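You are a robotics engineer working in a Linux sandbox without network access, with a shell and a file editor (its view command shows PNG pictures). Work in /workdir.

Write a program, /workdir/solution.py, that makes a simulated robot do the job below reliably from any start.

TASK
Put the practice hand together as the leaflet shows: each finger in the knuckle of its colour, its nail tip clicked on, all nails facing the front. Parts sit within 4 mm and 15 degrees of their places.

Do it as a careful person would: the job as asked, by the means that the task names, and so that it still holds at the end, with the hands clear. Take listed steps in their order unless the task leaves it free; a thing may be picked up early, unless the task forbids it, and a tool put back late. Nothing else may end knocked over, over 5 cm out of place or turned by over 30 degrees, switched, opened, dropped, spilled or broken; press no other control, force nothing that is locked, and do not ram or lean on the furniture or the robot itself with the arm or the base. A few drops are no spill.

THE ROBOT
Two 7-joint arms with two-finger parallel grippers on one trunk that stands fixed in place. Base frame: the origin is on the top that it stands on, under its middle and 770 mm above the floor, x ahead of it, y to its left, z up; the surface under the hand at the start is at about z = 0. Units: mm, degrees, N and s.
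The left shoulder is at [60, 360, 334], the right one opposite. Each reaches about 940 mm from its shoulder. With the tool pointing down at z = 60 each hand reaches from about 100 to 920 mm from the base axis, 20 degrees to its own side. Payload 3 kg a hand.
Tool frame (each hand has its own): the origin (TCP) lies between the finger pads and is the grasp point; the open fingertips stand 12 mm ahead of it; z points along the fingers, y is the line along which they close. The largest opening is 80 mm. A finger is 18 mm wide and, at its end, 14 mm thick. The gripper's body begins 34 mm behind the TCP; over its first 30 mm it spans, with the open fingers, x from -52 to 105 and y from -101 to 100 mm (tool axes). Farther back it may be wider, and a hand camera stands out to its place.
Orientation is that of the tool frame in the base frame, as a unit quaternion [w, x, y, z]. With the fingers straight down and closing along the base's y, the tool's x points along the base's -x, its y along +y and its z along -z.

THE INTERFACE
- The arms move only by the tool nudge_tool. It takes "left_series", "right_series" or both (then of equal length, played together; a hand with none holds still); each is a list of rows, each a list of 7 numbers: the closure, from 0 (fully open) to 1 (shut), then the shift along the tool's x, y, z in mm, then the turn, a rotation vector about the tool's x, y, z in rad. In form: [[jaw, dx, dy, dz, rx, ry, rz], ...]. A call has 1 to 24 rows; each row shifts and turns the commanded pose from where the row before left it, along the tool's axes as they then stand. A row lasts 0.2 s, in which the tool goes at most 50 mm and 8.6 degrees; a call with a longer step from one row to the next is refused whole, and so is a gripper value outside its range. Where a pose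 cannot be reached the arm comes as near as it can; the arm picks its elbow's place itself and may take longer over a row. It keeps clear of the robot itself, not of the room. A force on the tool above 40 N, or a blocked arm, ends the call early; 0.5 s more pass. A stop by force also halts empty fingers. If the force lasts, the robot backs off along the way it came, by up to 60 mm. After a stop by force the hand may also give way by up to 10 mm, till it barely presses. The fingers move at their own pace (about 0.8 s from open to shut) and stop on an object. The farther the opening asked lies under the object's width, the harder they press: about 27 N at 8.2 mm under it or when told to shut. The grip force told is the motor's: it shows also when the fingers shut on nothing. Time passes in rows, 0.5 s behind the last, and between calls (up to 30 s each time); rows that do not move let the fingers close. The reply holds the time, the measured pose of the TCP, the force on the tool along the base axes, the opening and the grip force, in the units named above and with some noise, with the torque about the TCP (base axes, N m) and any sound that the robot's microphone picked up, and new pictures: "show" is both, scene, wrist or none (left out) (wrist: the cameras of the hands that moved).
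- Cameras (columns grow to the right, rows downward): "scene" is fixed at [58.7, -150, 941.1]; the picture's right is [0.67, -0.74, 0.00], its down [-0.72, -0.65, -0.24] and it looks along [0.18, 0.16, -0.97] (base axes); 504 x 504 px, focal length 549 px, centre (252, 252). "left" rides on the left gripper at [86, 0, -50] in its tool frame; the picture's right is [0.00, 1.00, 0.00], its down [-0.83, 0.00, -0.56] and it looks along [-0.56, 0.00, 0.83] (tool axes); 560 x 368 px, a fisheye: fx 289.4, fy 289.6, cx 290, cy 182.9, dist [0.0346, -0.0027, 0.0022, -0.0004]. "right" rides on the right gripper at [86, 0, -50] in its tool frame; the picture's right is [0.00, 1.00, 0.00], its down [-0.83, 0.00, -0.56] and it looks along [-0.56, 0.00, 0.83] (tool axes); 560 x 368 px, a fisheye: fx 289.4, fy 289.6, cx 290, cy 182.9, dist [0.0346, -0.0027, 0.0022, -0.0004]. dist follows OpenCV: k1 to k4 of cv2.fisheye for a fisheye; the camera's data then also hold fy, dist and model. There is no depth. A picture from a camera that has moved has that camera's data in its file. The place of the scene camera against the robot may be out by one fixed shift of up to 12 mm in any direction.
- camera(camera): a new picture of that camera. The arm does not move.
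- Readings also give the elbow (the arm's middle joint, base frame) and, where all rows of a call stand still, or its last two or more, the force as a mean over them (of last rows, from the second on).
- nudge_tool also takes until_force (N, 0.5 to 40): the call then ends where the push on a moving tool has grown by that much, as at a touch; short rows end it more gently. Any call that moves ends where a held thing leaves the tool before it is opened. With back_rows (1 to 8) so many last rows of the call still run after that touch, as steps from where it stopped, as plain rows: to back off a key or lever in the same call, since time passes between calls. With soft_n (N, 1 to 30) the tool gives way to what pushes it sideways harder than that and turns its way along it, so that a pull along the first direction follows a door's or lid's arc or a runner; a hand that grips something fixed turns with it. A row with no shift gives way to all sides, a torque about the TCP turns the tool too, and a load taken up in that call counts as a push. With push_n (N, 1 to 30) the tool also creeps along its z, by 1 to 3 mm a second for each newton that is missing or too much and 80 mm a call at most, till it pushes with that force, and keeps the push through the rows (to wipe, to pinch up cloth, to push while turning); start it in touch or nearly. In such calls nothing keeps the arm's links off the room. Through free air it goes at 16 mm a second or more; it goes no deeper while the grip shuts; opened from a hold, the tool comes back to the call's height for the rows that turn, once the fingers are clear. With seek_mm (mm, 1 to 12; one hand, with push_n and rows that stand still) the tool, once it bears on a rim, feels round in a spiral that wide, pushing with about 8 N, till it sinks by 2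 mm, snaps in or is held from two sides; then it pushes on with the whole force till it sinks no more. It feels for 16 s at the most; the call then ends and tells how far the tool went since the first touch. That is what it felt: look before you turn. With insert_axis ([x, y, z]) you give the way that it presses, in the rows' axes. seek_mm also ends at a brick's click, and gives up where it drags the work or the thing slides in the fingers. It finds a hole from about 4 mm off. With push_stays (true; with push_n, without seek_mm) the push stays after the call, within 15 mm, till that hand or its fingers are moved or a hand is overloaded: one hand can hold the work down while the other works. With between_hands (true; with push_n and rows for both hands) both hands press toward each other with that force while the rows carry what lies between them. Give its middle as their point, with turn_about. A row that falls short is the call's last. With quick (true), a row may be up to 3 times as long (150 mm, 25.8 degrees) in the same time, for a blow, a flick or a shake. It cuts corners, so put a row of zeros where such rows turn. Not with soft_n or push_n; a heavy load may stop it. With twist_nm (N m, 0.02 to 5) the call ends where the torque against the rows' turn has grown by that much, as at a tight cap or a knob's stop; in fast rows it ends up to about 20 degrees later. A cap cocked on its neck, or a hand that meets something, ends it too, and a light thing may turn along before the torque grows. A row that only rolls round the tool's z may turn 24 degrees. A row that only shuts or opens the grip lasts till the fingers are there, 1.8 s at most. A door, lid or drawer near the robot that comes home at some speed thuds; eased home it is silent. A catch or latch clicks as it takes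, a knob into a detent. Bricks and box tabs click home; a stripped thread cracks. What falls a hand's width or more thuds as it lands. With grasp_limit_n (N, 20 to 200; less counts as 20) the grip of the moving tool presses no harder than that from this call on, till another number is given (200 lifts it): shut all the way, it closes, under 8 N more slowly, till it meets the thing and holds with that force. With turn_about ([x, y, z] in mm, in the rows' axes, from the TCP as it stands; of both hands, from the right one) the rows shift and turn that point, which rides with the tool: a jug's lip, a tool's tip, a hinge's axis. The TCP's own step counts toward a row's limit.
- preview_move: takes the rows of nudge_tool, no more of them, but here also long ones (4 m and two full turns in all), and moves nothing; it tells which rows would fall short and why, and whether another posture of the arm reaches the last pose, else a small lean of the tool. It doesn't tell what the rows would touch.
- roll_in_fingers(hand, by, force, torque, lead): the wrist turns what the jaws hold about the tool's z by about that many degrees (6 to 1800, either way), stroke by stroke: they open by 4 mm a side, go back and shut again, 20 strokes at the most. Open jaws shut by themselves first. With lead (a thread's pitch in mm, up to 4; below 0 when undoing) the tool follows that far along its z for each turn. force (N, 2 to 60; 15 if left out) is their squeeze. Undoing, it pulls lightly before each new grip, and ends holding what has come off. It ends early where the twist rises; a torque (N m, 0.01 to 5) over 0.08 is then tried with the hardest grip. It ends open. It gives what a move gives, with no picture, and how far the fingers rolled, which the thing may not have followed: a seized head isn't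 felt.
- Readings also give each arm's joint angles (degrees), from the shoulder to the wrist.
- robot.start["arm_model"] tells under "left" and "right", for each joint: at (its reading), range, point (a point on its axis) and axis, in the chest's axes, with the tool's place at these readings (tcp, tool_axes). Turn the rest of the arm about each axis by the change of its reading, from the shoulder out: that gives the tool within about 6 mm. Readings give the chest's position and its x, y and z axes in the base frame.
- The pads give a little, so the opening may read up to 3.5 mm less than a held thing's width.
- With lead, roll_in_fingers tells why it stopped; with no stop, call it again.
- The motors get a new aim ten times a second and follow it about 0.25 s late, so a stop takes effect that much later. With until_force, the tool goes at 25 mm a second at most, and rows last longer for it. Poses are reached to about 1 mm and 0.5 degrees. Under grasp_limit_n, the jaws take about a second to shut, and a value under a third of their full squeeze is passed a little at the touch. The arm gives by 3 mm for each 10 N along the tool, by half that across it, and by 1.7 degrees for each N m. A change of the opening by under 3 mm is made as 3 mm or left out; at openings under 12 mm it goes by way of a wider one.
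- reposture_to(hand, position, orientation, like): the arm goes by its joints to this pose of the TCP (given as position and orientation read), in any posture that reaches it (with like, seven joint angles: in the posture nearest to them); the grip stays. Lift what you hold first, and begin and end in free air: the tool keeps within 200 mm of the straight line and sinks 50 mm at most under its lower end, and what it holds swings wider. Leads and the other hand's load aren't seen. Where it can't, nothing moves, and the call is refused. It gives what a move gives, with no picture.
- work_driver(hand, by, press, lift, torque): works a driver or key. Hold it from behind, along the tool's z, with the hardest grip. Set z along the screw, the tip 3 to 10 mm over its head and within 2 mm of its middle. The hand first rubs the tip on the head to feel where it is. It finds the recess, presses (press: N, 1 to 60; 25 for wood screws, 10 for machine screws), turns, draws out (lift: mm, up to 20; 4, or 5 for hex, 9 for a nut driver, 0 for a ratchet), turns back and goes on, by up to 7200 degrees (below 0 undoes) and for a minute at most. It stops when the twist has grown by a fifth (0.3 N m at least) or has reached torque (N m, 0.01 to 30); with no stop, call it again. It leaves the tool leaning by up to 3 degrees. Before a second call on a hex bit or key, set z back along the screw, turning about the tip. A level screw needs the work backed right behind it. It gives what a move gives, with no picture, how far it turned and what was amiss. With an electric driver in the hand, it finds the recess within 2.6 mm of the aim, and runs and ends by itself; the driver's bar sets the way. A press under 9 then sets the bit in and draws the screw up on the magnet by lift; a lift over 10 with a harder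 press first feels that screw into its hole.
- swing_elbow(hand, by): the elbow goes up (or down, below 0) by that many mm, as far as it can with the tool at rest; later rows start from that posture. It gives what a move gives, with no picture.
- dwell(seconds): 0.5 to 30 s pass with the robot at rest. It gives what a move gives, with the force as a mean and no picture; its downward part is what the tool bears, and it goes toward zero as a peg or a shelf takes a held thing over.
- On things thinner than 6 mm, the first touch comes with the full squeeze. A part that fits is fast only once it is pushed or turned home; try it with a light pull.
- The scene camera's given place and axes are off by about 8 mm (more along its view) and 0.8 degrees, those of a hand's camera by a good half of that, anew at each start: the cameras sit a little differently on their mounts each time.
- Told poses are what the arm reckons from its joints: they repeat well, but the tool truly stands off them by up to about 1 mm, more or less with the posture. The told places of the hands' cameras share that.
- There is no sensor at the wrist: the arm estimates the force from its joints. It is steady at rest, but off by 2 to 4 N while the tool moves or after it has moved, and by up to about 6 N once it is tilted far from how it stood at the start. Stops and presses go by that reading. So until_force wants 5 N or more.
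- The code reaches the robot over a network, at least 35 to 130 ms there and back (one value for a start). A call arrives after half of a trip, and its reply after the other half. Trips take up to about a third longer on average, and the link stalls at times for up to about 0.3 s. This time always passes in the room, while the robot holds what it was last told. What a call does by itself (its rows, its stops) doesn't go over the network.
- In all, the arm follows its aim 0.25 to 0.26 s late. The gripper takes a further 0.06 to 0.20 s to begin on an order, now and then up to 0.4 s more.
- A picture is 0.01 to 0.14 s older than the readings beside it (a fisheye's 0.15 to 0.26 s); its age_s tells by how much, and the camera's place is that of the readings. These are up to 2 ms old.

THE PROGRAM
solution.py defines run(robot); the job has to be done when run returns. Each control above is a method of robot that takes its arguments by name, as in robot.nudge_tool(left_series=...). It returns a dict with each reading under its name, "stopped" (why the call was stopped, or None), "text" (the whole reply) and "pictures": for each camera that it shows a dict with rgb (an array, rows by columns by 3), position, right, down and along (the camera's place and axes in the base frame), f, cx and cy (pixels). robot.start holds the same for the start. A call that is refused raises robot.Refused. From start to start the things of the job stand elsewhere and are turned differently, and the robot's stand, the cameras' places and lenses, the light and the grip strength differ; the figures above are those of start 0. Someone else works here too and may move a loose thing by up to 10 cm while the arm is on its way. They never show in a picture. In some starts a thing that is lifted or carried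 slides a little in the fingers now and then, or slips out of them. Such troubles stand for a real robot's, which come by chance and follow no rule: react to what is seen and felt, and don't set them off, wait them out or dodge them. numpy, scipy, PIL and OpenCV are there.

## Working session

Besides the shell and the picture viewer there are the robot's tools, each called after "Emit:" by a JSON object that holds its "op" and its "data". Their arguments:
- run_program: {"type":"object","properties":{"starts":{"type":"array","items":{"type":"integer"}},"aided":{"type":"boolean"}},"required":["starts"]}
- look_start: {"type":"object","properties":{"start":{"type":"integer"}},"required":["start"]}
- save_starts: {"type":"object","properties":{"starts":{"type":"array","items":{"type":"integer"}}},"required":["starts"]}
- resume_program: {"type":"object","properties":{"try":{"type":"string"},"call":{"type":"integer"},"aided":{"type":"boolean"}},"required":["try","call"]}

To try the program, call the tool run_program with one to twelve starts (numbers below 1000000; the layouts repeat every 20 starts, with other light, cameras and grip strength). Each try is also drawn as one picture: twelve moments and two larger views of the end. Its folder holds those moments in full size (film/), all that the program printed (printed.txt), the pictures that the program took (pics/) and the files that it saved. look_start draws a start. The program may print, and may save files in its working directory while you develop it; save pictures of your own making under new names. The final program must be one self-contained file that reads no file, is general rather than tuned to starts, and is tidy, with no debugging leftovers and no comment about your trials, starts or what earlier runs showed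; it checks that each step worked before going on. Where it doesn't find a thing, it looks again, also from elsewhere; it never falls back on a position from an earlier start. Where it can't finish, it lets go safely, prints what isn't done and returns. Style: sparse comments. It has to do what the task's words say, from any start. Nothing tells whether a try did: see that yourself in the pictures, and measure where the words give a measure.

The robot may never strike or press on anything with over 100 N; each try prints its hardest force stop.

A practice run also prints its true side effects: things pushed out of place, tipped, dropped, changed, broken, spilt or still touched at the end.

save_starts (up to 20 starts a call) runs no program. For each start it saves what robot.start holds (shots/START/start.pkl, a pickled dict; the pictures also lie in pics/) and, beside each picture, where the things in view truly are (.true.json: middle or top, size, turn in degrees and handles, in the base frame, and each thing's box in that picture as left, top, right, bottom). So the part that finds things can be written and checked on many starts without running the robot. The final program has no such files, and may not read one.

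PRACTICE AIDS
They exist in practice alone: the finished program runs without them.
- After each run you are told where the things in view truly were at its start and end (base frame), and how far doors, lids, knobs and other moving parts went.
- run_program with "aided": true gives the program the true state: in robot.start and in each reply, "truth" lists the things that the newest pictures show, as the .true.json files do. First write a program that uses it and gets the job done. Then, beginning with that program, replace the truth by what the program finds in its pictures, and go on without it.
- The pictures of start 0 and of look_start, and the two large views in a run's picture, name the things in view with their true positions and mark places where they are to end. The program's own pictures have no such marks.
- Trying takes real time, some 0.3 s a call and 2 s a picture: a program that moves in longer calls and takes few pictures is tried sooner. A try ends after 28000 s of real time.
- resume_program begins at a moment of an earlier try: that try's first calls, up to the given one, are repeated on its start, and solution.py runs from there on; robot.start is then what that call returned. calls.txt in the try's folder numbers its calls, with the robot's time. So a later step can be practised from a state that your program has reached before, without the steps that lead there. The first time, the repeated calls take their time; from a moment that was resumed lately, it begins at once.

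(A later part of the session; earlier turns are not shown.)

```bash
cd /workdir && cat src/f_plan.py
```

```text
# Planning: where to look from, how to take hold and where to hand over.

Grasp = namedtuple("Grasp", "cost pose opening")
Pick = namedtuple("Pick", "cost route grasp")
Handover = namedtuple("Handover", "cost giving taking grasp")
HOVER, JAW_ROOM, STAGGER = 36.0, 12.0, 23.5


def axial_grasps(part, height):
    """Grasps that take a part from its top, closing about front to back. The camera should see a tip's nail."""
    def cost(side, skew):
        wrong_side = 0.04 * abs(part.digit.fan) * (side * part.digit.x < 0)
        return wrong_side + (((skew - 24) / 30) ** 2 if part.is_tip else (skew / 40) ** 2)

    return sorted((Grasp(cost(side, skew), shift(z=height) @ turn(Z, 90 + side * (90 - skew)) @ DOWN,
                         2 * part.radius + JAW_ROOM) for side in (-1, 1) for skew in (0, 18, -18, 36, -36)),
                  key=lambda grasp: grasp.cost)


def from_above(part, height, opening, skew, lean, roll):
    """A tool pose on a lying part; unskewed, it closes across the part with the camera toward its foot."""
    down = unit(-part.pose.R[2] * (1, 1, 0))
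    pose = Pose(R=np.c_[-Z, np.cross(down, -Z), down]) @ turn(Z, skew) @ turn(Y, lean) @ turn(X, roll)
    fingertips = pose(box((-9.5, 9.5), (-opening / 2 - 14.5, opening / 2 + 14.5), (11.5,)))
    lift = ((fingertips @ down).max() - part.radius + 1.5) / (pose.R[:, 2] @ down)
    return shift(z=height) @ backed(pose, max(0, lift)) if lift < 9 else None


def cross_grasps(part):
    """Grasps on a lying part that leave its top free for the other gripper."""
    opening = 2 * part.radius + JAW_ROOM
    ways = [(0, -12, 0), (0, 0, 0.3), (0, -22, 0.3), (180, 12, 0.3), (180, 22, 0.5)]
    grasps = [Grasp(cost + abs(roll) / 15, from_above(part, part.top_hold - STAGGER - abs(lean) / 10, opening,
                                                      skew, lean, roll), opening)
              for skew, lean, cost in ways for roll in (0, 6, -6)]
    return [grasp for grasp in grasps if grasp.pose]


def moving_grasps(part):
    """Grasps on a lying part that only serve to move it: across, askew or by its ends."""
    low, high = (0, TIP_BODY) if part.is_tip else (-ROOT_PEG, part.length + TOP_PEG)
    ways = [(0, part.length / 2, 2 * part.radius + JAW_ROOM, 0)]
    if high - low < 62:
        ways.append((90, (low + high) / 2, high - low + JAW_ROOM, 0.5))
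    if part.length > 30:
        ways += [(skew, part.length / 2, 2.5 * part.radius + 2 * JAW_ROOM, 1) for skew in (35, -35)]
    grasps = [Grasp(cost + abs(lean) / 30, from_above(part, height, opening, skew + flip, lean, 0), opening)
              for skew, height, opening, cost in ways for flip in (0, 180) for lean in (0, 12, -12, 24, -24, 34)]
    return [grasp for grasp in grasps if grasp.pose]


def cheapest(options):
    return min(filter(None, options), key=lambda option: option[0], default=None)


class Planner(Room):
    daring = 0.0

    def whim(self):
        """A random cost, so that a plan that failed is not chosen again and again."""
        return self.daring * self.random.random()

    def hidden(self, eye, points, things):
        """The share of the points that things hide from an eye."""
        rays, distance = unit(points - eye), np.linalg.norm(points - eye, axis=1)
        hits = [piece.hit(t.pose.inv(eye), rays @ t.pose.R) for t in things for piece in t.shape.pieces]
        return np.mean(np.min(hits + [distance], axis=0) < distance - 2)

    def viewpoints(self, target, distance, arms=None, across=np.zeros(3)):
        """Routes on which free arms look at a target from two sides, if possible across a direction."""
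        options = []
        for arm, yaw in itertools.product([arm for arm in arms or self.arms if not arm.load], range(0, 360, 30)):
            for pitch in (15, 0):
                axes = turn(Z, yaw) @ DOWN @ turn(Y, pitch)
                pose = Pose(target - axes(arm.camera.pose((0, 0, distance))), axes.R)
                if self.room_gap(arm.tools(pose), self.obstacles(), 30) >= 30:
                    route = self.route(arm, [pose])
                    if route:
                        hidden = self.hidden(pose(arm.camera.pose.p), target + SIDES[::9] * 8, self.things(*self.parts))
                        cost = route.cost + 2 * hidden + 3 * (pose.R[:, 0] @ across) ** 2 + self.whim()
                        options.append((cost, yaw, route))
                        break
        chosen = []
        for _, yaw, route in sorted(options, key=lambda option: option[0]):
            if len(chosen) < 2 and all(abs((yaw - other + 180) % 360 - 180) > 80 for other, _ in chosen):
                chosen.append((yaw, route))
        return sorted((route for _, route in chosen), key=lambda route: (route.arm.side, route.q[6]))

    def approach(self, arm, part, pose, grasp, hover):
        """A route down to a part at a pose, with the jaws opened round it."""
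        def gap(poses):
            return self.room_gap([arm.gripper(p, grasp.opening) for p in poses], self.obstacles(part), 8)

        tool = pose @ grasp.pose
        low, below = backed(tool, hover), grasp.pose.inv(part.shape.corners)[:, 2].max()
        tightest = gap([tool, backed(tool, hover / 2), low])
        if tightest < 0.5 or not self.route(arm, [low, tool]):
            return None
        entries = [self.raised(low, below), self.raised(low, below, -tool.R[:, 2]), Pose(low.p + 50 * Z, low.R),
                   backed(low, 40)]
        for cost, high in zip((0, 0, 0.6, 1), entries):
            route = gap(between(low, high)) > min(7, tightest) and self.route(arm, [high, low, tool])
            if route:
                return route._replace(cost=route.cost + cost + (8 - tightest) / 8 + self.whim())

    def picks(self, part, grasps):
        """All ways to pick up a part with these grasps, cheapest first."""
        routes = [(self.approach(arm, part, part.pose, grasp, HOVER), grasp) for grasp in grasps for arm in self.arms]
        return sorted((Pick(route.cost + grasp.cost, route, grasp) for route, grasp in routes if route),
                      key=lambda pick: pick.cost)

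    def place_route(self, arm, part, grasp):
        seat = self.hand.pose @ part.seat
        route = self.approach(arm, part, seat, grasp, part.travel + 20)
        if route:
            mouth = seat(lathe([(1 + TOP_PEG * part.is_tip, 6)], 8))
            eye = (seat @ shift(z=part.travel + 5) @ grasp.pose)(arm.camera.pose.p)
            return route._replace(cost=route.cost + 3 * self.hidden(eye, mouth, self.things(part)))

    def plan(self, part):
        return self.plan_standing(part) if part.standing else self.plan_lying(part)

    def plan_standing(self, part):
        """The best pick after which the same arm can put a standing part in."""
        best = None
        for pick in self.picks(part, axial_grasps(part, part.deep_hold)):
            place = (not best or pick.cost < best.cost) and self.place_route(pick.route.arm, part, pick.grasp)
            if place:
                best = cheapest([best, pick._replace(cost=pick.cost + place.cost)])
        return best

    def plan_lying(self, part):
        """The best pick of a lying part after which the other arm can take it over."""
        return next((pick for pick in self.picks(part, cross_grasps(part))[:8]
                     if self.plan_handover(pick.route.arm, part, pick.grasp.pose.inv)), None)

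    def plan_handover(self, giver, part, hold):
        """Where the other arm takes a part by its top out of the giver's grasp."""
        taker, holding = self.other(giver), giver.gripper(hold.inv, 2 * part.radius)
        grasps = []
        for grasp in axial_grasps(part, part.top_hold):
            gap = min(holding.gap(taker.gripper(backed(grasp.pose, d), grasp.opening), 3) for d in (0, 20))
            place = gap > 0.8 and self.place_route(taker, part, grasp)
            if place:
                grasps.append(grasp._replace(cost=grasp.cost + place.cost + (3 - gap) / 3))
        grasps.sort(key=lambda grasp: grasp.cost)
        side, back = np.sign(giver.chain.shoulder[1]), -hold.inv.R[:, 2]
        giver_up = turn(Z, -90 - np.degrees(np.arctan2(back[1], back[0])))
        meetings = [(abs(tilt - 45) / 40 + abs(heading) / 50 + abs(spin) / 50 + abs(x - 400) / 200 + z / 300 - 0.9,
                     shift(x, 0, z) @ turn(Z, 90 * (1 + side) + heading) @ turn(X, -tilt) @ turn(Z, spin) @ giver_up)
                    for tilt in (45, 25, 65) for heading in (0, 35, -35) for spin in (0, 35, -35)
                    for x in (330, 400, 470) for z in (270, 330)]
        best = None
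        for cost, place in sorted(meetings, key=lambda meeting: meeting[0]):
            if not grasps or best and best.cost < cost + grasps[0].cost + 1:
                break
            tool = place @ hold.inv
            if self.room_gap([giver.gripper(tool, 40), part.at(place)], self.obstacles(part), 25) < 25:
                continue
            giving = self.route(giver, [backed(tool, 50), tool])
            for grasp in grasps[:4] if giving else []:
                tool = place @ grasp.pose
                if self.room_gap([taker.gripper(tool, 40)], self.obstacles(part), 25) >= 25:
                    taking = self.route(taker, [backed(tool, 90), backed(tool, HOVER), tool], giving.last_q)
                    if taking and self.arm_gap(giver, giving.q, taking.last_q) > 0:
                        total = cost + grasp.cost + giving.cost + taking.cost + self.whim()
                        best = cheapest([best, Handover(total, giving, taking, grasp)])
        return best

    def clearings(self, arm, part, grasp):
        """Routes on which an arm can set a part down in the open: upright if held by its top, else lying."""
        pose = DOWN @ grasp.pose.inv
        axis = pose.R[:, 2]
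        level = Z if axis[2] > 0.8 else unit(axis * (1, 1, 0))
        pose = Pose(R=Rotation.align_vectors([level], [axis])[0].as_matrix()) @ pose
        pose = shift(*-pose(part.shape.centre)[:2], 0.5 - pose(part.shape.corners)[:, 2].min()) @ pose
        grid = np.array([(x, y, 10) for x in range(260, 480, 30) for y in range(-330, 331, 30)], float)
        room = np.min([t.shape.tree.query(t.pose.inv(grid))[0] - 60 * (t in (self.hand, self.leaflet))
                       for t in self.things(part)], axis=0)
        for spot in grid[np.argsort(-np.minimum(room, 70) + np.abs(grid[:, 1]) / 50)[:12]]:
            for heading in self.random.permutation(range(0, 360, 45)):
                route = self.approach(arm, part, shift(*spot[:2]) @ turn(Z, heading) @ pose, grasp, HOVER)
                if route:
                    yield route
```

```bash
cd /workdir && cat src/h_job.py
```

```text
# The job.

TOUCH = 6
FINGER_PUSHES, TIP_PUSHES = [(TOUCH, 5), (14, 7)], [(18, 5), (26, 9)]
PECKS = [(0, 0, 0), (0, 0, 0), (0, 0, 9), (0, 0, -9), (1, 0, 0), (-1, 0, 0), (0, 1, 0), (0, -1, 0)]


def spun_like(pose, model):
    """The pose, spun about its own z to be as near to the model as it can."""
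    R = pose.R.T @ model.R
    return pose @ turn(Z, np.degrees(np.arctan2(R[1, 0] - R[0, 1], R[0, 0] + R[1, 1])))


def jaw_frame(hold):
    """A frame on a held part: at the TCP's height, with y across the jaws and z along the part."""
    across = unit(hold.R[1] * (1, 1, 0))
    return Pose(hold.inv.p * Z, np.c_[np.cross(across, Z), across, Z])


def settled(hold):
    """How a part comes to lie when the jaws shut on it: midway between them, and flat on both."""
    frame, along = jaw_frame(hold), unit(hold.R[:, 2] * (1, 0, 1))
    return Pose(hold(frame.p) * (1, 0, 1), np.c_[np.cross(Y, along), Y, along]) @ frame.inv


class Job(Surveyor):
    def work(self):
        for arm in self.arms:
            arm.line(Pose(arm.aim.p + (-40, 0, max(0, 380 - arm.aim.p[2])), arm.aim.R))
        self.assemble()
        self.finish()

    def assemble(self):
        for _ in range(120):
            try:
                if not self.surveyed:
                    self.retreat()
                    self.survey()
                if not self.step():
                    return
            except Trouble as trouble:
                print(trouble)
                dbg('trouble', self)
                self.surveyed = False
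                self.daring += 0.5
            if self.daring > 4:
                return

    def step(self):
        """Does the next thing to do; tells whether there was one."""
        for arm in self.arms:
            if arm.load:
                self.insert(arm) if arm.hold.R[2, 2] < -0.9 else self.hand_over(arm)
                return True
        due = [f for f in self.fingers if not f.seated] or [t for t in self.tips if not t.seated]
        if not due:
            return self.inspect()
        due = sorted((part for part in due if part.pose), key=lambda part: part.is_tip and not part.standing)
        for part in due:
            pick = self.plan(part)
            if pick:
                self.fetch(part, pick)
                return True
        for part in due:
            if self.relocate(part):
                return True
        raise Trouble("no part that is due can be found and reached")

    def fetch(self, part, pick, snug=True):
        arm, (high, hover, _) = pick.route.arm, pick.route.poses
        dbg('fetch', part.name, arm.side, pick.cost, part.standing)
        self.take_over(pick.route)
        arm.jaws(pick.grasp.opening)
        planned, views = part.pose, [arm.look()]
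        if not is_there(part, views, self.things(part)):
            raise Trouble(f"the {part.name} is not where it was")
        arm.go(hover, until_force=15)
        views.append(arm.look())
        met = self.fit_part(part, resting(part), views)
        dbg('fit', part, views, met, planned.step_to(part.pose) * (1, 1, 1, 57, 57, 57))
        if met < 0.3:
            raise Trouble(f"the {part.name} is not as it was")
        tool = (part.pose if part.standing else spun_like(part.pose, planned)) @ pick.grasp.pose
        change = (planned @ pick.grasp.pose).inv @ tool
        if norm(change.p) < 4 and change.angle < 20:
            self.grip(arm, part, tool, snug)
            arm.load = part
            arm.go(backed(tool, HOVER), 8, settle=0)
        arm.go(high)
        if arm.load and snug:
            self.fit_load(arm, arm.look())
        return bool(arm.load)

    def grip(self, arm, part, tool, snug=True):
        arm.go(arm.line_up(tool, (HOVER - 5, HOVER - 10), np.zeros(3)), 3, until_force=TOUCH + 2)
        arm.jaws(0)
        dbg('grip', arm.opening - 2 * part.radius, arm.pose.step_to(tool)[:3], arm.force)
        if arm.opening < 2 * part.radius - 4 or snug and arm.opening > 2 * part.radius + 2:
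            raise Trouble(f"the {part.name} is not well between the jaws")
        arm.hold = arm.first_hold = settled(arm.pose.inv @ part.pose) if snug else arm.pose.inv @ part.pose

    def fit_load(self, arm, view):
        """Finds how the part lies in the jaws. Mostly it can only have slid along its axis and spun about it."""
        part, others = arm.load, self.things()
        known = spun_like(arm.first_hold @ shift(z=(arm.first_hold.inv @ arm.hold).p[2]), arm.hold)
        frame = jaw_frame(known)

        def fit(spread, slides, tilts, spins):
            guesses = [{part: view.pose @ known @ frame @ turn(Y, tilt) @ shift(z=slide) @ turn(Z, spin) @ frame.inv}
                       for slide in slides for tilt in tilts for spin in spins]
            refine_best(guesses, {part: spread}, [view], others, (6, 3, 2))
            return refine({part: spread}, [view], others, (1.5,)), view.pose.inv @ part.pose

        spins = {0, 15, -15}
        met, hold = fit(leeway((0.25, 0.3, 3), (0.3, 0.5, 10), frame), (0, -4), (0,), spins)
        if met < 0.55:
            if part.is_tip:
                spins.add(nail_spin(part.at(view.pose @ spun_like(hold, known)), [view], others))
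            better, moved = fit(leeway((2, 0.3, 3), (0.3, 5, 10), frame), (4, 0, -4, -8, -12), (0, 12, -12), spins)
            dbg('loose', met, better)
            if better > met + 0.08:
                met, hold, arm.first_hold = better, moved, moved
        part.pose = view.pose @ hold
        dbg('load', part, [view], met, (arm.first_hold @ frame).step_to(hold @ frame) * (1, 1, 1, 57, 57, 57))
        if met < 0.25:
            raise Trouble(f"the {part.name} is not seen in the {arm.side} hand")
        arm.hold = hold

    def hand_over(self, giver):
        part, taker = giver.load, self.other(giver)
        plan = self.plan_handover(giver, part, giver.hold)
        if not plan:
            return self.set_down(giver)
        dbg('handover', part.name, plan.cost, plan.giving.poses[-1].p, plan.taking.poses[-1].p)
        self.take_over(plan.giving)
        giver.go(plan.giving.poses[-1])
        self.travel(plan.taking)
        taker.jaws(plan.grasp.opening)
        views = [taker.look()]
        taker.go(plan.taking.poses[1])
        views.append(taker.look())
        part.pose = giver.pose @ giver.hold
        for view in views:
            view.carried.append(giver.gripper())
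        met = self.fit_part(part, leeway(2, (1.5, 1.5, 15)), views)
        dbg('fit', part, views, met, (giver.pose @ giver.hold).step_to(part.pose) * (1, 1, 1, 57, 57, 57))
        if met < 0.3:
            raise Trouble(f"the {part.name} is not seen in the {giver.side} hand")
        giver.hold = giver.first_hold = spun_like(giver.hold, giver.pose.inv @ part.pose)
        tool = part.pose @ plan.grasp.pose
        if (plan.taking.poses[-1].inv @ tool).angle > 10:
            return taker.go(plan.taking.poses[0])
        self.grip(taker, part, tool)
        giver.load, taker.load = None, part
        giver.jaws(2 * part.radius + JAW_ROOM)
        giver.go(plan.giving.poses[0])
        self.fit_load(taker, taker.look())

    def insert(self, arm):
        part = arm.load
        grasp = Grasp(0, arm.hold.inv, 2 * part.radius + JAW_ROOM)
        route = self.place_route(arm, part, grasp)
        if not route:
            return self.set_down(arm)
        self.take_over(route)
        views = []
        for height in (20, 7):
            tool, seen = self.aim_at_seat(arm, views)
            if not seen:
                raise Trouble(f"the place of the {part.name} is not where it was")
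            arm.go(backed(tool, part.travel + height), 2 * height, until_force=15)
        for x, y, spin in PECKS:
            tool, _ = self.aim_at_seat(arm, views)
            if self.push_in(arm, tool @ arm.hold @ shift(x, y) @ turn(Z, spin)):
                break
            views = []
        else:
            if not self.daring:
                raise Trouble(f"the {part.name} does not go in")
            arm.go(backed(arm.aim, HOVER), 12)
            return self.set_down(arm)
        arm.jaws(grasp.opening)
        arm.load, part.seated, self.daring = None, True, 0.0
        self.follow_hand()
        arm.go(backed(arm.aim, HOVER), 12)
        view = arm.look()
        dbg('seated', part, [view])
        if not is_there(part, [view], self.things(part)):
            raise Trouble(f"the {part.name} is not seen in its place")
        self.rise(arm)

    def aim_at_seat(self, arm, views):
        """Looks at the held part and at what receives it; tells where the tool has to go, and whether that was seen."""
        part, before = arm.load, self.hand.pose
        views.append(arm.look())
        self.fit_load(arm, views[-1])
        met = refine({self.hand: STEADY}, views[-3:], self.things(self.hand), (6, 4, 3, 2))
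        dbg('base', self.hand, views[-1:], met, before.step_to(self.hand.pose) * (1, 1, 1, 57, 57, 57))
        self.follow_hand()
        seat = self.hand.pose @ part.seat
        if part.is_tip:
            finger = self.fingers[self.tips.index(part)]
            met = (met + refine({finger: WOBBLING}, views[-3:], self.things(finger), (6, 4, 3, 2))) / 2
            dbg('base', finger, views[-1:], met, seat.step_to(finger.pose @ shift(z=finger.length)) * (1, 1, 1, 57, 57, 57))
            seat = finger.pose @ shift(z=finger.length)
        seen = met > max(0.35, 0.53 - 0.1 * self.daring) and is_there(self.hand, views, self.things(self.hand))
        if not seen:
            self.hand.pose = before
            seat = before @ part.seat
        self.follow_hand()
        return seat @ arm.hold.inv, seen

    def push_in(self, arm, seat):
        """Lowers the held part to its seat; if it does not go home, lifts it off again."""
        def short():
            return seat.inv((arm.pose @ arm.hold).p)[2]

        part, tool = arm.load, seat @ arm.hold.inv
        foot = arm.hold((0, 0, 0 if part.is_tip else -ROOT_PEG))
        aim = arm.line_up(tool, [part.travel + height for height in (5, 3, 1.2)], foot)
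        for force, depth in TIP_PUSHES if part.is_tip else FINGER_PUSHES:
            arm.line(backed(aim, -depth), 1.2, until_force=force)
            home = "snap" in arm.text if part.is_tip else short() < 3
            if not home and force > TOUCH:
                self.fit_load(arm, arm.look())
            dbg('down', short(), arm.pose.step_to(tool) * (1, 1, 1, 57, 57, 57), arm.force, home)
            if home or short() > part.travel - 2:
                break
        home = home or short() < 1
        arm.go(backed(aim, arm.pose.step_to(tool)[2] + (0 if home else part.travel + 6 - short())), 4)
        return home

    def relocate(self, part):
        """Moves a part that cannot be taken as it lies into the open."""
        grasps = axial_grasps(part, part.deep_hold) if part.standing else moving_grasps(part)
        for pick in self.picks(part, grasps)[:4]:
            if next(self.clearings(pick.route.arm, part, pick.grasp), None):
                if self.fetch(part, pick, snug=False):
                    self.set_down(pick.route.arm)
                return True
        return False

    def set_down(self, arm):
        """Puts the held part on the table, in the open."""
        part, grasp = arm.load, Grasp(0, arm.hold.inv, min(80, arm.opening + JAW_ROOM))
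        routes = list(itertools.islice(self.clearings(arm, part, grasp), 8))
        if not routes:
            raise Trouble(f"there is no room to put the {part.name} down")
        route = next((route for route in routes if self.plan(part.at(route.poses[-1] @ arm.hold))), routes[0])
        dbg('set down', part.name, route.poses[-1].p)
        high, hover, tool = route.poses
        self.take_over(route)
        arm.go(hover, until_force=15)
        arm.line(backed(tool, -1), 3, until_force=TOUCH)
        arm.jaws(grasp.opening)
        arm.load, part.pose = None, arm.pose @ arm.hold
        self.daring += 0.5
        arm.go(hover, 8, settle=0)
        arm.go(high)
        self.locate_parts([part], self.look_at([part.centre], 190))

    def inspect(self):
        """Checks all seats once more; tells whether work is left."""
        routes = self.viewpoints(self.hand.pose((0, 0, 160)), 220, across=self.hand.pose.R[:, 0])
        self.locate_parts(self.parts, self.tour(routes))
        return not all(part.seated for part in self.parts)

    def retreat(self):
        for arm in self.arms:
            if not arm.load:
                arm.jaws(max(32, min(80, arm.opening + JAW_ROOM * (arm.jaw == 1))))
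            if np.abs(arm.q - REST).max() > 0.2 and arm.aim.p[2] < 350:
                arm.line(backed(arm.aim, HOVER), 12)

    def finish(self):
        try:
            self.retreat()
            for arm in self.arms:
                if arm.load:
                    self.set_down(arm)
        except Trouble as trouble:
            print(trouble)
        self.park_both()
        left = [part.name for part in self.parts if not part.seated]
        print("not in place: " + ", ".join(left) if left else "the practice hand is complete")


def run(robot):
    Job(robot).work()
```

```bash
cd /workdir && cat src/b_shapes.py src/g_survey.py
```

```text
# Shapes. A part's z runs from its foot to its top and its nail faces -y.

WOOD, SKIN, WHITE, DARK, RED, YELLOW, GREEN, BLUE, PURPLE, OTHER = range(10)
Digit = namedtuple("Digit", "name colour radius length tip_radius knuckle_radius x z fan")
DIGITS = [
    Digit("middle", GREEN, 9.2, 57.0, 8.75, 10.35, -11.0, 131.0, 0),
    Digit("ring", BLUE, 8.8, 51.0, 8.35, 9.95, 14.0, 128.0, 6),
    Digit("index", YELLOW, 9.0, 47.0, 8.6, 10.2, -35.8, 127.0, -8),
    Digit("little", PURPLE, 8.2, 35.0, 7.8, 9.4, 38.0, 119.0, 14),
    Digit("thumb", RED, 10.1, 25.0, 9.5, 11.3, -63.6, 90.0, -33),
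]
ROOT_PEG, TOP_PEG, TIP_BODY, HAND_BASE = 13.9, 8.1, 27.3, 14.0
SIDES = unit([v for v in itertools.product(range(-3, 4), repeat=3) if max(map(abs, v)) == 3])


def box(x, y, z):
    return np.array(list(itertools.product(x, y, z)), float)


def lathe(profile, sides=24):
    a = np.arange(sides) * 2 * np.pi / sides
    grow = 2 / (1 + np.cos(np.pi / sides))
    return np.array([(grow * r * np.cos(b), grow * r * np.sin(b), z) for z, r in profile for b in a])


def end_face(label, z, place=Pose()):
    return Piece(label, place(box((-99, 99), (-99, 99), (z - 0.01, z + 0.01))))


def bounding_sphere(points):
    centre = (points.max(0) + points.min(0)) / 2
    return centre, np.linalg.norm(points - centre, axis=1).max()


def keyed(radius, heights):
    """A prism with a flat at the back: the shape of pegs and sockets."""
    return np.array([(radius * np.cos(a), radius * np.sin(a), z)
                     for a in np.radians(range(150, 391, 40)) for z in heights])


class Piece:
    """A convex solid of one material. Marks are solids that paint the surface within them."""

    def __init__(self, label, corners, marks=(), exact=True, faceted=False):
        self.hull = ConvexHull(corners)
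        self.label, self.marks, self.exact, self.faceted = label, marks, exact, faceted
        self.corners = self.hull.points[self.hull.vertices]
        planes = self.hull.equations
        self.planes = planes[np.unique(planes.round(4), axis=0, return_index=True)[1]].astype(np.float32)
        self.centre, self.radius = bounding_sphere(self.corners)

    def gap(self, points):
        return (points.astype(np.float32) @ self.planes[:, :3].T + self.planes[:, 3]).max(1)

    def paint(self, points):
        """For each point the number of the mark on it, 0 for none."""
        found = np.zeros(len(points), int)
        for number, mark in enumerate(self.marks, 1):
            found[mark.gap(points) < 0] = number
        return found

    def patch(self, points):
        """For each point the number of the facet or mark that it lies on."""
        return (points @ self.planes[:, :3].T + self.planes[:, 3]).argmax(1) if self.faceted else self.paint(points)

    def hit(self, origin, rays):
        """The distance along each ray to the piece, inf for a miss."""
        distance = np.full(len(rays), np.inf)
        c = self.centre - origin
        near = np.flatnonzero(c @ c - (rays @ c) ** 2 < self.radius ** 2)
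        inside = -(self.planes[:, :3] @ origin + self.planes[:, 3]).astype(np.float32)
        if len(near) and (inside < 0).any():
            inverse = self.planes[:, :3] / (inside[:, None] + 1e-9) @ rays[near].astype(np.float32).T
            enter, leave = inverse[inside < 0].min(0), inverse[inside >= 0].max(0)
            ok = (enter > 0) & (enter > leave)
            distance[near[ok]] = 1 / enter[ok]
        return distance

    def sample(self, spacing):
        """Points spread evenly over the surface, with their normals and labels."""
        tri = self.hull.points[self.hull.simplices]
        area = np.linalg.norm(np.cross(tri[:, 1] - tri[:, 0], tri[:, 2] - tri[:, 0]), axis=1) / 2
        k = np.arange(int(area.sum() / spacing ** 2)) + 0.5
        face = np.searchsorted(np.cumsum(area), k * spacing ** 2)
        u, v = np.sqrt(k * 0.7548777 % 1), k * 0.5698403 % 1
        points = np.einsum("nk,nkj->nj", np.c_[1 - u, u * v, u - u * v], tri[face])
        labels = np.array([piece.label for piece in (self, *self.marks)])
        return points, self.hull.equations[face, :3], labels[self.paint(points)]


class Shape:
    def __init__(self, pieces, spacing):
        self.pieces, self.spacing = pieces, spacing
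        self.corners = np.vstack([p.corners for p in pieces])
        self.centre, self.radius = bounding_sphere(self.corners)
        points, normals, labels = map(np.concatenate, zip(*(p.sample(spacing) for p in pieces)))
        order = cKDTree(points, leafsize=1).indices  # so that every n-th point is an even sample, too
        outside = order[self.gap(points + 0.1 * normals)[order] > 0]
        self.points, self.normals, self.labels = points[outside], normals[outside], labels[outside]
        self.probes = np.vstack([self.points] + [p.corners[::1 + len(p.corners) // 40] for p in pieces])

    def gap(self, points):
        return np.min([p.gap(points) for p in self.pieces], axis=0)

    def tree(self):
        return cKDTree(self.probes)

    def shown(self):
        """The area that each surface point shows from each of the SIDES."""
        areas = []
        for side in SIDES:
            eye = self.centre + (150 + 2 * self.radius) * side
            rays, distance = unit(self.points - eye), np.linalg.norm(self.points - eye, axis=1)
            seen = np.min([p.hit(eye, rays) for p in self.pieces], axis=0) > distance - 0.5
            areas.append(seen * np.maximum(0, -(rays * self.normals).sum(1)) * self.spacing ** 2)
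        return np.array(areas, np.float32)


class Thing:
    def __init__(self, name, shape, pose=None):
        self.name, self.shape, self.pose = name, shape, pose

    def at(self, pose):
        other = copy.copy(self)
        other.pose = pose
        return other

    def portion(self, first, end):
        return Thing(self.name, Shape(self.shape.pieces[first:end], 4), self.pose)

    @property
    def centre(self):
        return self.pose(self.shape.centre)

    def gap(self, other, limit=40.0):
        """The free distance to another thing, as far as it is under the limit."""
        if norm(self.centre - other.centre) > self.shape.radius + other.shape.radius + limit:
            return limit
        for a, b in ((self, other), (other, self)):
            points = (a.pose.inv @ b.pose)(b.shape.probes)
            low, high = a.shape.corners.min(0) - limit, a.shape.corners.max(0) + limit
            points = points[((points > low) & (points < high)).all(1)]
            if len(points):
                limit = min(limit, float(a.shape.gap(points).min()))
        return limit


class Part(Thing):
    """A finger or a nail tip."""

    def __init__(self, digit, is_tip):
        shape = tip_shape(digit) if is_tip else finger_shape(digit)
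        super().__init__(digit.name + (" nail tip" if is_tip else " finger"), shape)
        self.digit, self.is_tip = digit, is_tip
        self.radius = digit.tip_radius if is_tip else digit.radius
        self.length = TIP_BODY if is_tip else digit.length
        self.deep_hold, self.top_hold = 17 if is_tip else digit.length - 6, max(24.5, self.length - 4)
        self.travel = TOP_PEG if is_tip else ROOT_PEG
        self.seat = knuckle(digit) @ shift(z=digit.length if is_tip else 0)
        self.seated = False

    @property
    def standing(self):
        return self.pose.R[2, 2] > 0.7


def knuckle(digit):
    return shift(digit.x, 0, digit.z) @ turn(Y, digit.fan)


def finger_shape(digit):
    r, length = digit.radius, digit.length
    body = lathe([(0, r - 1), (1, r + 0.2), (0.55 * length, r + 0.4), (length - 1.1, r - 0.4), (length, r - 1.5)])
    return Shape([
        Piece(SKIN, body),
        Piece(digit.colour, lathe([(1.4, r + 0.32), (5.3, r + 0.32)])),
        Piece(WHITE, keyed(4.45, (length, length + TOP_PEG)), faceted=True),
        Piece(WHITE, keyed(5.8, (-ROOT_PEG, 0)), faceted=True),
    ], 2.5)


def tip_shape(digit):
    r, k = digit.tip_radius, digit.tip_radius / 8.5
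    sections = [(9, 3.7, 0.7, -0.1), (11, 6.85, 0.9, 2), (18, 7.6, 0.9, 3.1), (26, 7.4, 0.9, 3),
                (33, 5.55, 0.8, 1.4), (36.3, 2.85, 0.5, 0.7), (38.2, 0.8, 0.1, 0.2)]
    nail = [(half * k * s, -r - ridge + (ridge + edge * k) * s * s, z)
            for z, half, ridge, edge in sections for s in np.linspace(-1, 1, 7)]
    body = lathe([(0, r + 0.15), (14, r + 0.26), (22, r - 0.47 * k), (TIP_BODY, r - 3.3 * k)])
    hole = Piece(DARK, keyed(4.7, (-1, 0.1)))
    return Shape([Piece(SKIN, body, [hole, end_face(SKIN, TIP_BODY)]), Piece(digit.colour, nail)], 2.5)


def hand_shape():
    def palm(rings):
        return Piece(SKIN, np.vstack([lathe([(z, 1)]) * (a, b, 1) for z, a, b in rings]), exact=False)

    foot = np.vstack([box((-74.7, 74.7), (-54.7, 54.7), (1.2, 12.8)), box((-73.5, 73.5), (-53.5, 53.5), (0, HAND_BASE))])
    pieces = [Piece(DARK, foot),
              palm([(HAND_BASE, 31, 20), (36, 30, 18)]),
              palm([(36, 30, 18), (62, 44, 17), (88, 47, 15), (98, 44, 13)])]
    for digit in DIGITS:
        place, r = knuckle(digit), digit.knuckle_radius
        hole = Piece(DARK, place(keyed(5.92, (-0.1, 1))))
        pieces.append(Piece(SKIN, place(lathe([(-32, r), (-8, r)])), exact=False))
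        pieces.append(Piece(SKIN, place(lathe([(-8, r), (0, r)])), [end_face(SKIN, 0, place), hole]))
        pieces.append(Piece(digit.colour, place(lathe([(-4.75, r + 0.18), (-0.85, r + 0.18)]))))
    return Shape(pieces, 4)


def plate_shape(height):
    return Shape([Piece(DARK, box((-85, 85), (-65, 65), (0, height)), [end_face(DARK, height)])], 8)


def leaflet_shape():
    side = [(0, 0), (134, 265), (193, 0)]
    dark_print = Piece(DARK, box((42, 182), (0, 60), (13, 108)))
    return Shape([Piece(OTHER, [(x, y, z) for x in (-210, 210) for y, z in side], [dark_print])], 15)


@functools.lru_cache(None)
def gripper_shape(opening):
    half = opening / 2
    pieces = [Piece(OTHER, np.vstack([box((-x, x), (-y, y), (z,)) for x, y, z in
                                    ((14, 98, -33), (25, 103, -70), (32, 103, -112))])),
              Piece(OTHER, box((-53, -25), (-19, 19), (-86, -44)))]
    camera = [(73, -59), (90, -46), (112, -74), (93, -90), (25, -102), (25, -85)]
    pieces.append(Piece(OTHER, [(x, y, z) for x, z in camera for y in (-15, 15)]))
    for s in (-1, 1):
        pieces.append(Piece(OTHER, box((-9.5, 9.5), (s * half, s * (half + 14.5)), (-8.5, 11.5))))
        pieces.append(Piece(OTHER, np.vstack([box((-10, 10), (s * (half + 8), s * (half + 16)), (-7,)),
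                                            box((-12, 12), (s * (half + 13), s * (half + 29)), (-34, -24))])))
    return Shape(pieces, 8)



# Finding out where everything is.

OVERVIEWS = [[(320, 0), (290, 230), (290, -230)], [(400, 130), (400, -130), (240, 0)], [(330, 330), (330, -330)]]
SWEEPS = [[(x, y) for y in range(-360, 361, 180)] for x in (290, 430, 170)] + [[(520, 0), (560, 330), (560, -330)]]
MOUNTED = leeway(4, 0.6)
SLIDING = leeway((8, 8, 0.3), (0.1, 0.1, 5))
STEADY = leeway((1.5, 1.5, 0.02), (0.02, 0.02, 0.7), shift(z=110))
WOBBLING = leeway((0.8, 0.8, 0.4), (2, 2, 3), shift(z=-ROOT_PEG / 2))


def resting(part):
    if part.standing:
        return leeway((3, 3, 1), (0.7, 0.7, 15))
    up = unit(part.pose.R[2] * (1, 1, 0))
    return leeway((3, 1, 3), (1.5, 8, 20), Pose(part.length / 2 * Z, np.c_[np.cross(up, Z), up, Z]))


def is_there(thing, views, others):
    """Tells whether the views show a thing's main colour where it should be, or hardly show that place."""
    hits, areas = coverage(thing.shape, *stacked([thing.pose]), [Sight(view, others) for view in views])
    label = SKIN if isinstance(thing, Part) else DARK
    dbg('shares', thing.name, hits[0, label], areas[0, label], (hits[0, label] + 100) / (areas[0, label] + 100))
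    return hits[0, label] + 100 > 0.4 * (areas[0, label] + 100)


def close_views(point, views):
    """The views that show a point from near by, nearest first."""
    def shows(view):
        pixel = view.project(point)
        return (np.abs(pixel - view.camera.size / 2) < view.camera.size / 2 - 35).all()

    near = [view for view in views if norm(view.eye.p - point) < 270 and shows(view)]
    return sorted(near, key=lambda view: norm(view.eye.p - point))


class Surveyor(Planner):
    surveyed = False

    def tour(self, routes):
        views = []
        for route in sorted(routes, key=lambda route: route.arm.side):
            try:
                self.take_over(route)
                views.append(route.arm.look())
            except Trouble as trouble:
                print(trouble)
        return views

    def look_at(self, targets, distance):
        return self.tour([route for target in targets for route in self.viewpoints(np.array(target), distance)])

    def follow_hand(self):
        for part in self.parts:
            if part.seated:
                part.pose = self.hand.pose @ part.seat

    def survey(self):
        """Finds all things anew; while a part is held, only the large ones."""
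        self.park_both()
        self.hand.pose = self.leaflet.pose = None
        views = []
        for places in OVERVIEWS:
            views += self.look_at([(x, y, 0) for x, y in places], 410)
            if self.locate_bases(views):
                break
        else:
            raise Trouble("the hand, the block and the board are not all to be seen")
        free_handed = not any(arm.load for arm in self.arms)
        routes = [route for arm in self.arms for route in self.viewpoints(self.hand.pose((0, 0, 130)), 210, [arm])]
        if free_handed:
            routes += self.viewpoints(self.block.pose((0, 0, 45)), 200) + self.viewpoints(self.board.pose((0, 0, 25)), 200)
        near = self.tour(routes)
        if not all(is_there(base, near, self.things(base)) for base in self.bases):
            raise Trouble("something was moved while looking")
        views += near
        self.calibrate(views)
        if free_handed:
            self.locate_parts(self.parts, views)
        self.surveyed = True
        dbg('survey', self, views)

    def locate_bases(self, views):
        poses = find_bases(self.bases, views)
        dbg('bases', list(poses))
        if len(poses) < len(self.bases):
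            return False
        hand, block, board = self.bases
        for base in self.bases:
            base.pose = poses[base.name]
        cameras = {view.camera: MOUNTED for view in views}
        refine_best([{}, {block: board.pose, board: block.pose}], {block: SLIDING, board: SLIDING, **cameras},
                    views, [], (12, 8, 4, 2))
        either_way = polished(hand, *stacked([hand.pose, hand.pose @ turn(Z, 180)]),
                              [Sight(view, []) for view in views], (4, 4, 0, 4, 0))
        dbg('either way', [match.score for match in either_way])
        hand.pose = max(either_way, key=lambda match: match.score).thing.pose
        met = refine({**dict.fromkeys(self.bases, SLIDING), **cameras}, views, [], (6, 4, 3, 2))
        dbg('bases met', met)
        self.follow_hand()
        self.leaflet.pose = find_leaflet(self.leaflet, views, self.things(self.leaflet)).get(self.leaflet.name)
        return True

    def calibrate(self, views):
        """Fits the cameras' places on the grippers together with the bases."""
        free = {**dict.fromkeys(self.bases, SLIDING), **{view.camera: MOUNTED for view in views}}
        others = self.things(*self.bases)
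        refine(free, views, others, (10, 6, 4))
        met = refine({**free, **dict.fromkeys(views, leeway(0.3, 0.06))}, views, others, (3, 2, 2))
        dbg('calibrated', met, [arm.camera.told.step_to(arm.camera.pose) * (1, 1, 1, 57, 57, 57) for arm in self.arms])
        self.follow_hand()

    def locate_parts(self, parts, views):
        """Finds the parts that are not seen in their seats: from near by, and all over the table if some are missing."""
        missing = [part for part in parts
                   if not (part.seated and is_there(part, close_views(part.centre, views), self.things(part)))]
        decoys, visited, sweeps = list(self.columns), [], iter(SWEEPS)
        while missing:
            poses = find_parts(missing, views, self.things(*missing) + decoys, self.bases)
            for part in missing:
                part.pose = poses.get(part.name)
            found = {part: self.fit_resting(part, views) for part in missing if part.pose}
            targets = [part.centre for part, met in found.items()
                       if (met < 0.55 or len(close_views(part.centre, views)) < 2)
                       and all(norm(part.centre - other) > 30 for other in visited)]
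            dbg('parts', len(found), len(missing), len(targets))
            if targets:
                visited += targets
                views += self.look_at(targets, 190)
            elif found:
                for part, met in found.items():
                    if met < 0.35:
                        decoys.append(part.at(poses[part.name]))
                    else:
                        part.seated = False
                        missing.remove(part)
            elif places := next(sweeps, None):
                views += self.look_at([(x, y, 0) for x, y in places], 270)
            else:
                break
        for part in missing:
            if not part.seated:
                part.pose = self.hand.pose @ part.seat @ shift(z=7 * part.is_tip)
                if self.fit_resting(part, views) < 0.55:
                    part.pose = None
        self.follow_hand()

    def fit_resting(self, part, views):
        met = self.fit_part(part, resting(part), close_views(part.centre, views)[:3])
        dbg('confirm', part.name, met, part.centre.round())
        return met

    def fit_part(self, part, spread, views):
        """Fits a part that is roughly known; tells the share of its edges that were met."""
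        others = self.things(part)
        if part.is_tip:
            refine({part: spread}, views, others, (6, 4))
            guesses = [{part: part.pose @ turn(Z, spin)} for spin in {0, nail_spin(part, views, others)}]
            return refine_best(guesses, {part: spread}, views, others, (4, 3, 2))
        before = part.pose
        distinct = read_turn(part, spread, views, others)
        dbg('turn', part.name, distinct, (before.inv @ part.pose).angle)
        return refine({part: leeway((1, 1, 0.5), (0.5, 0.5, 8))}, views, others, (2, 1.5))
```

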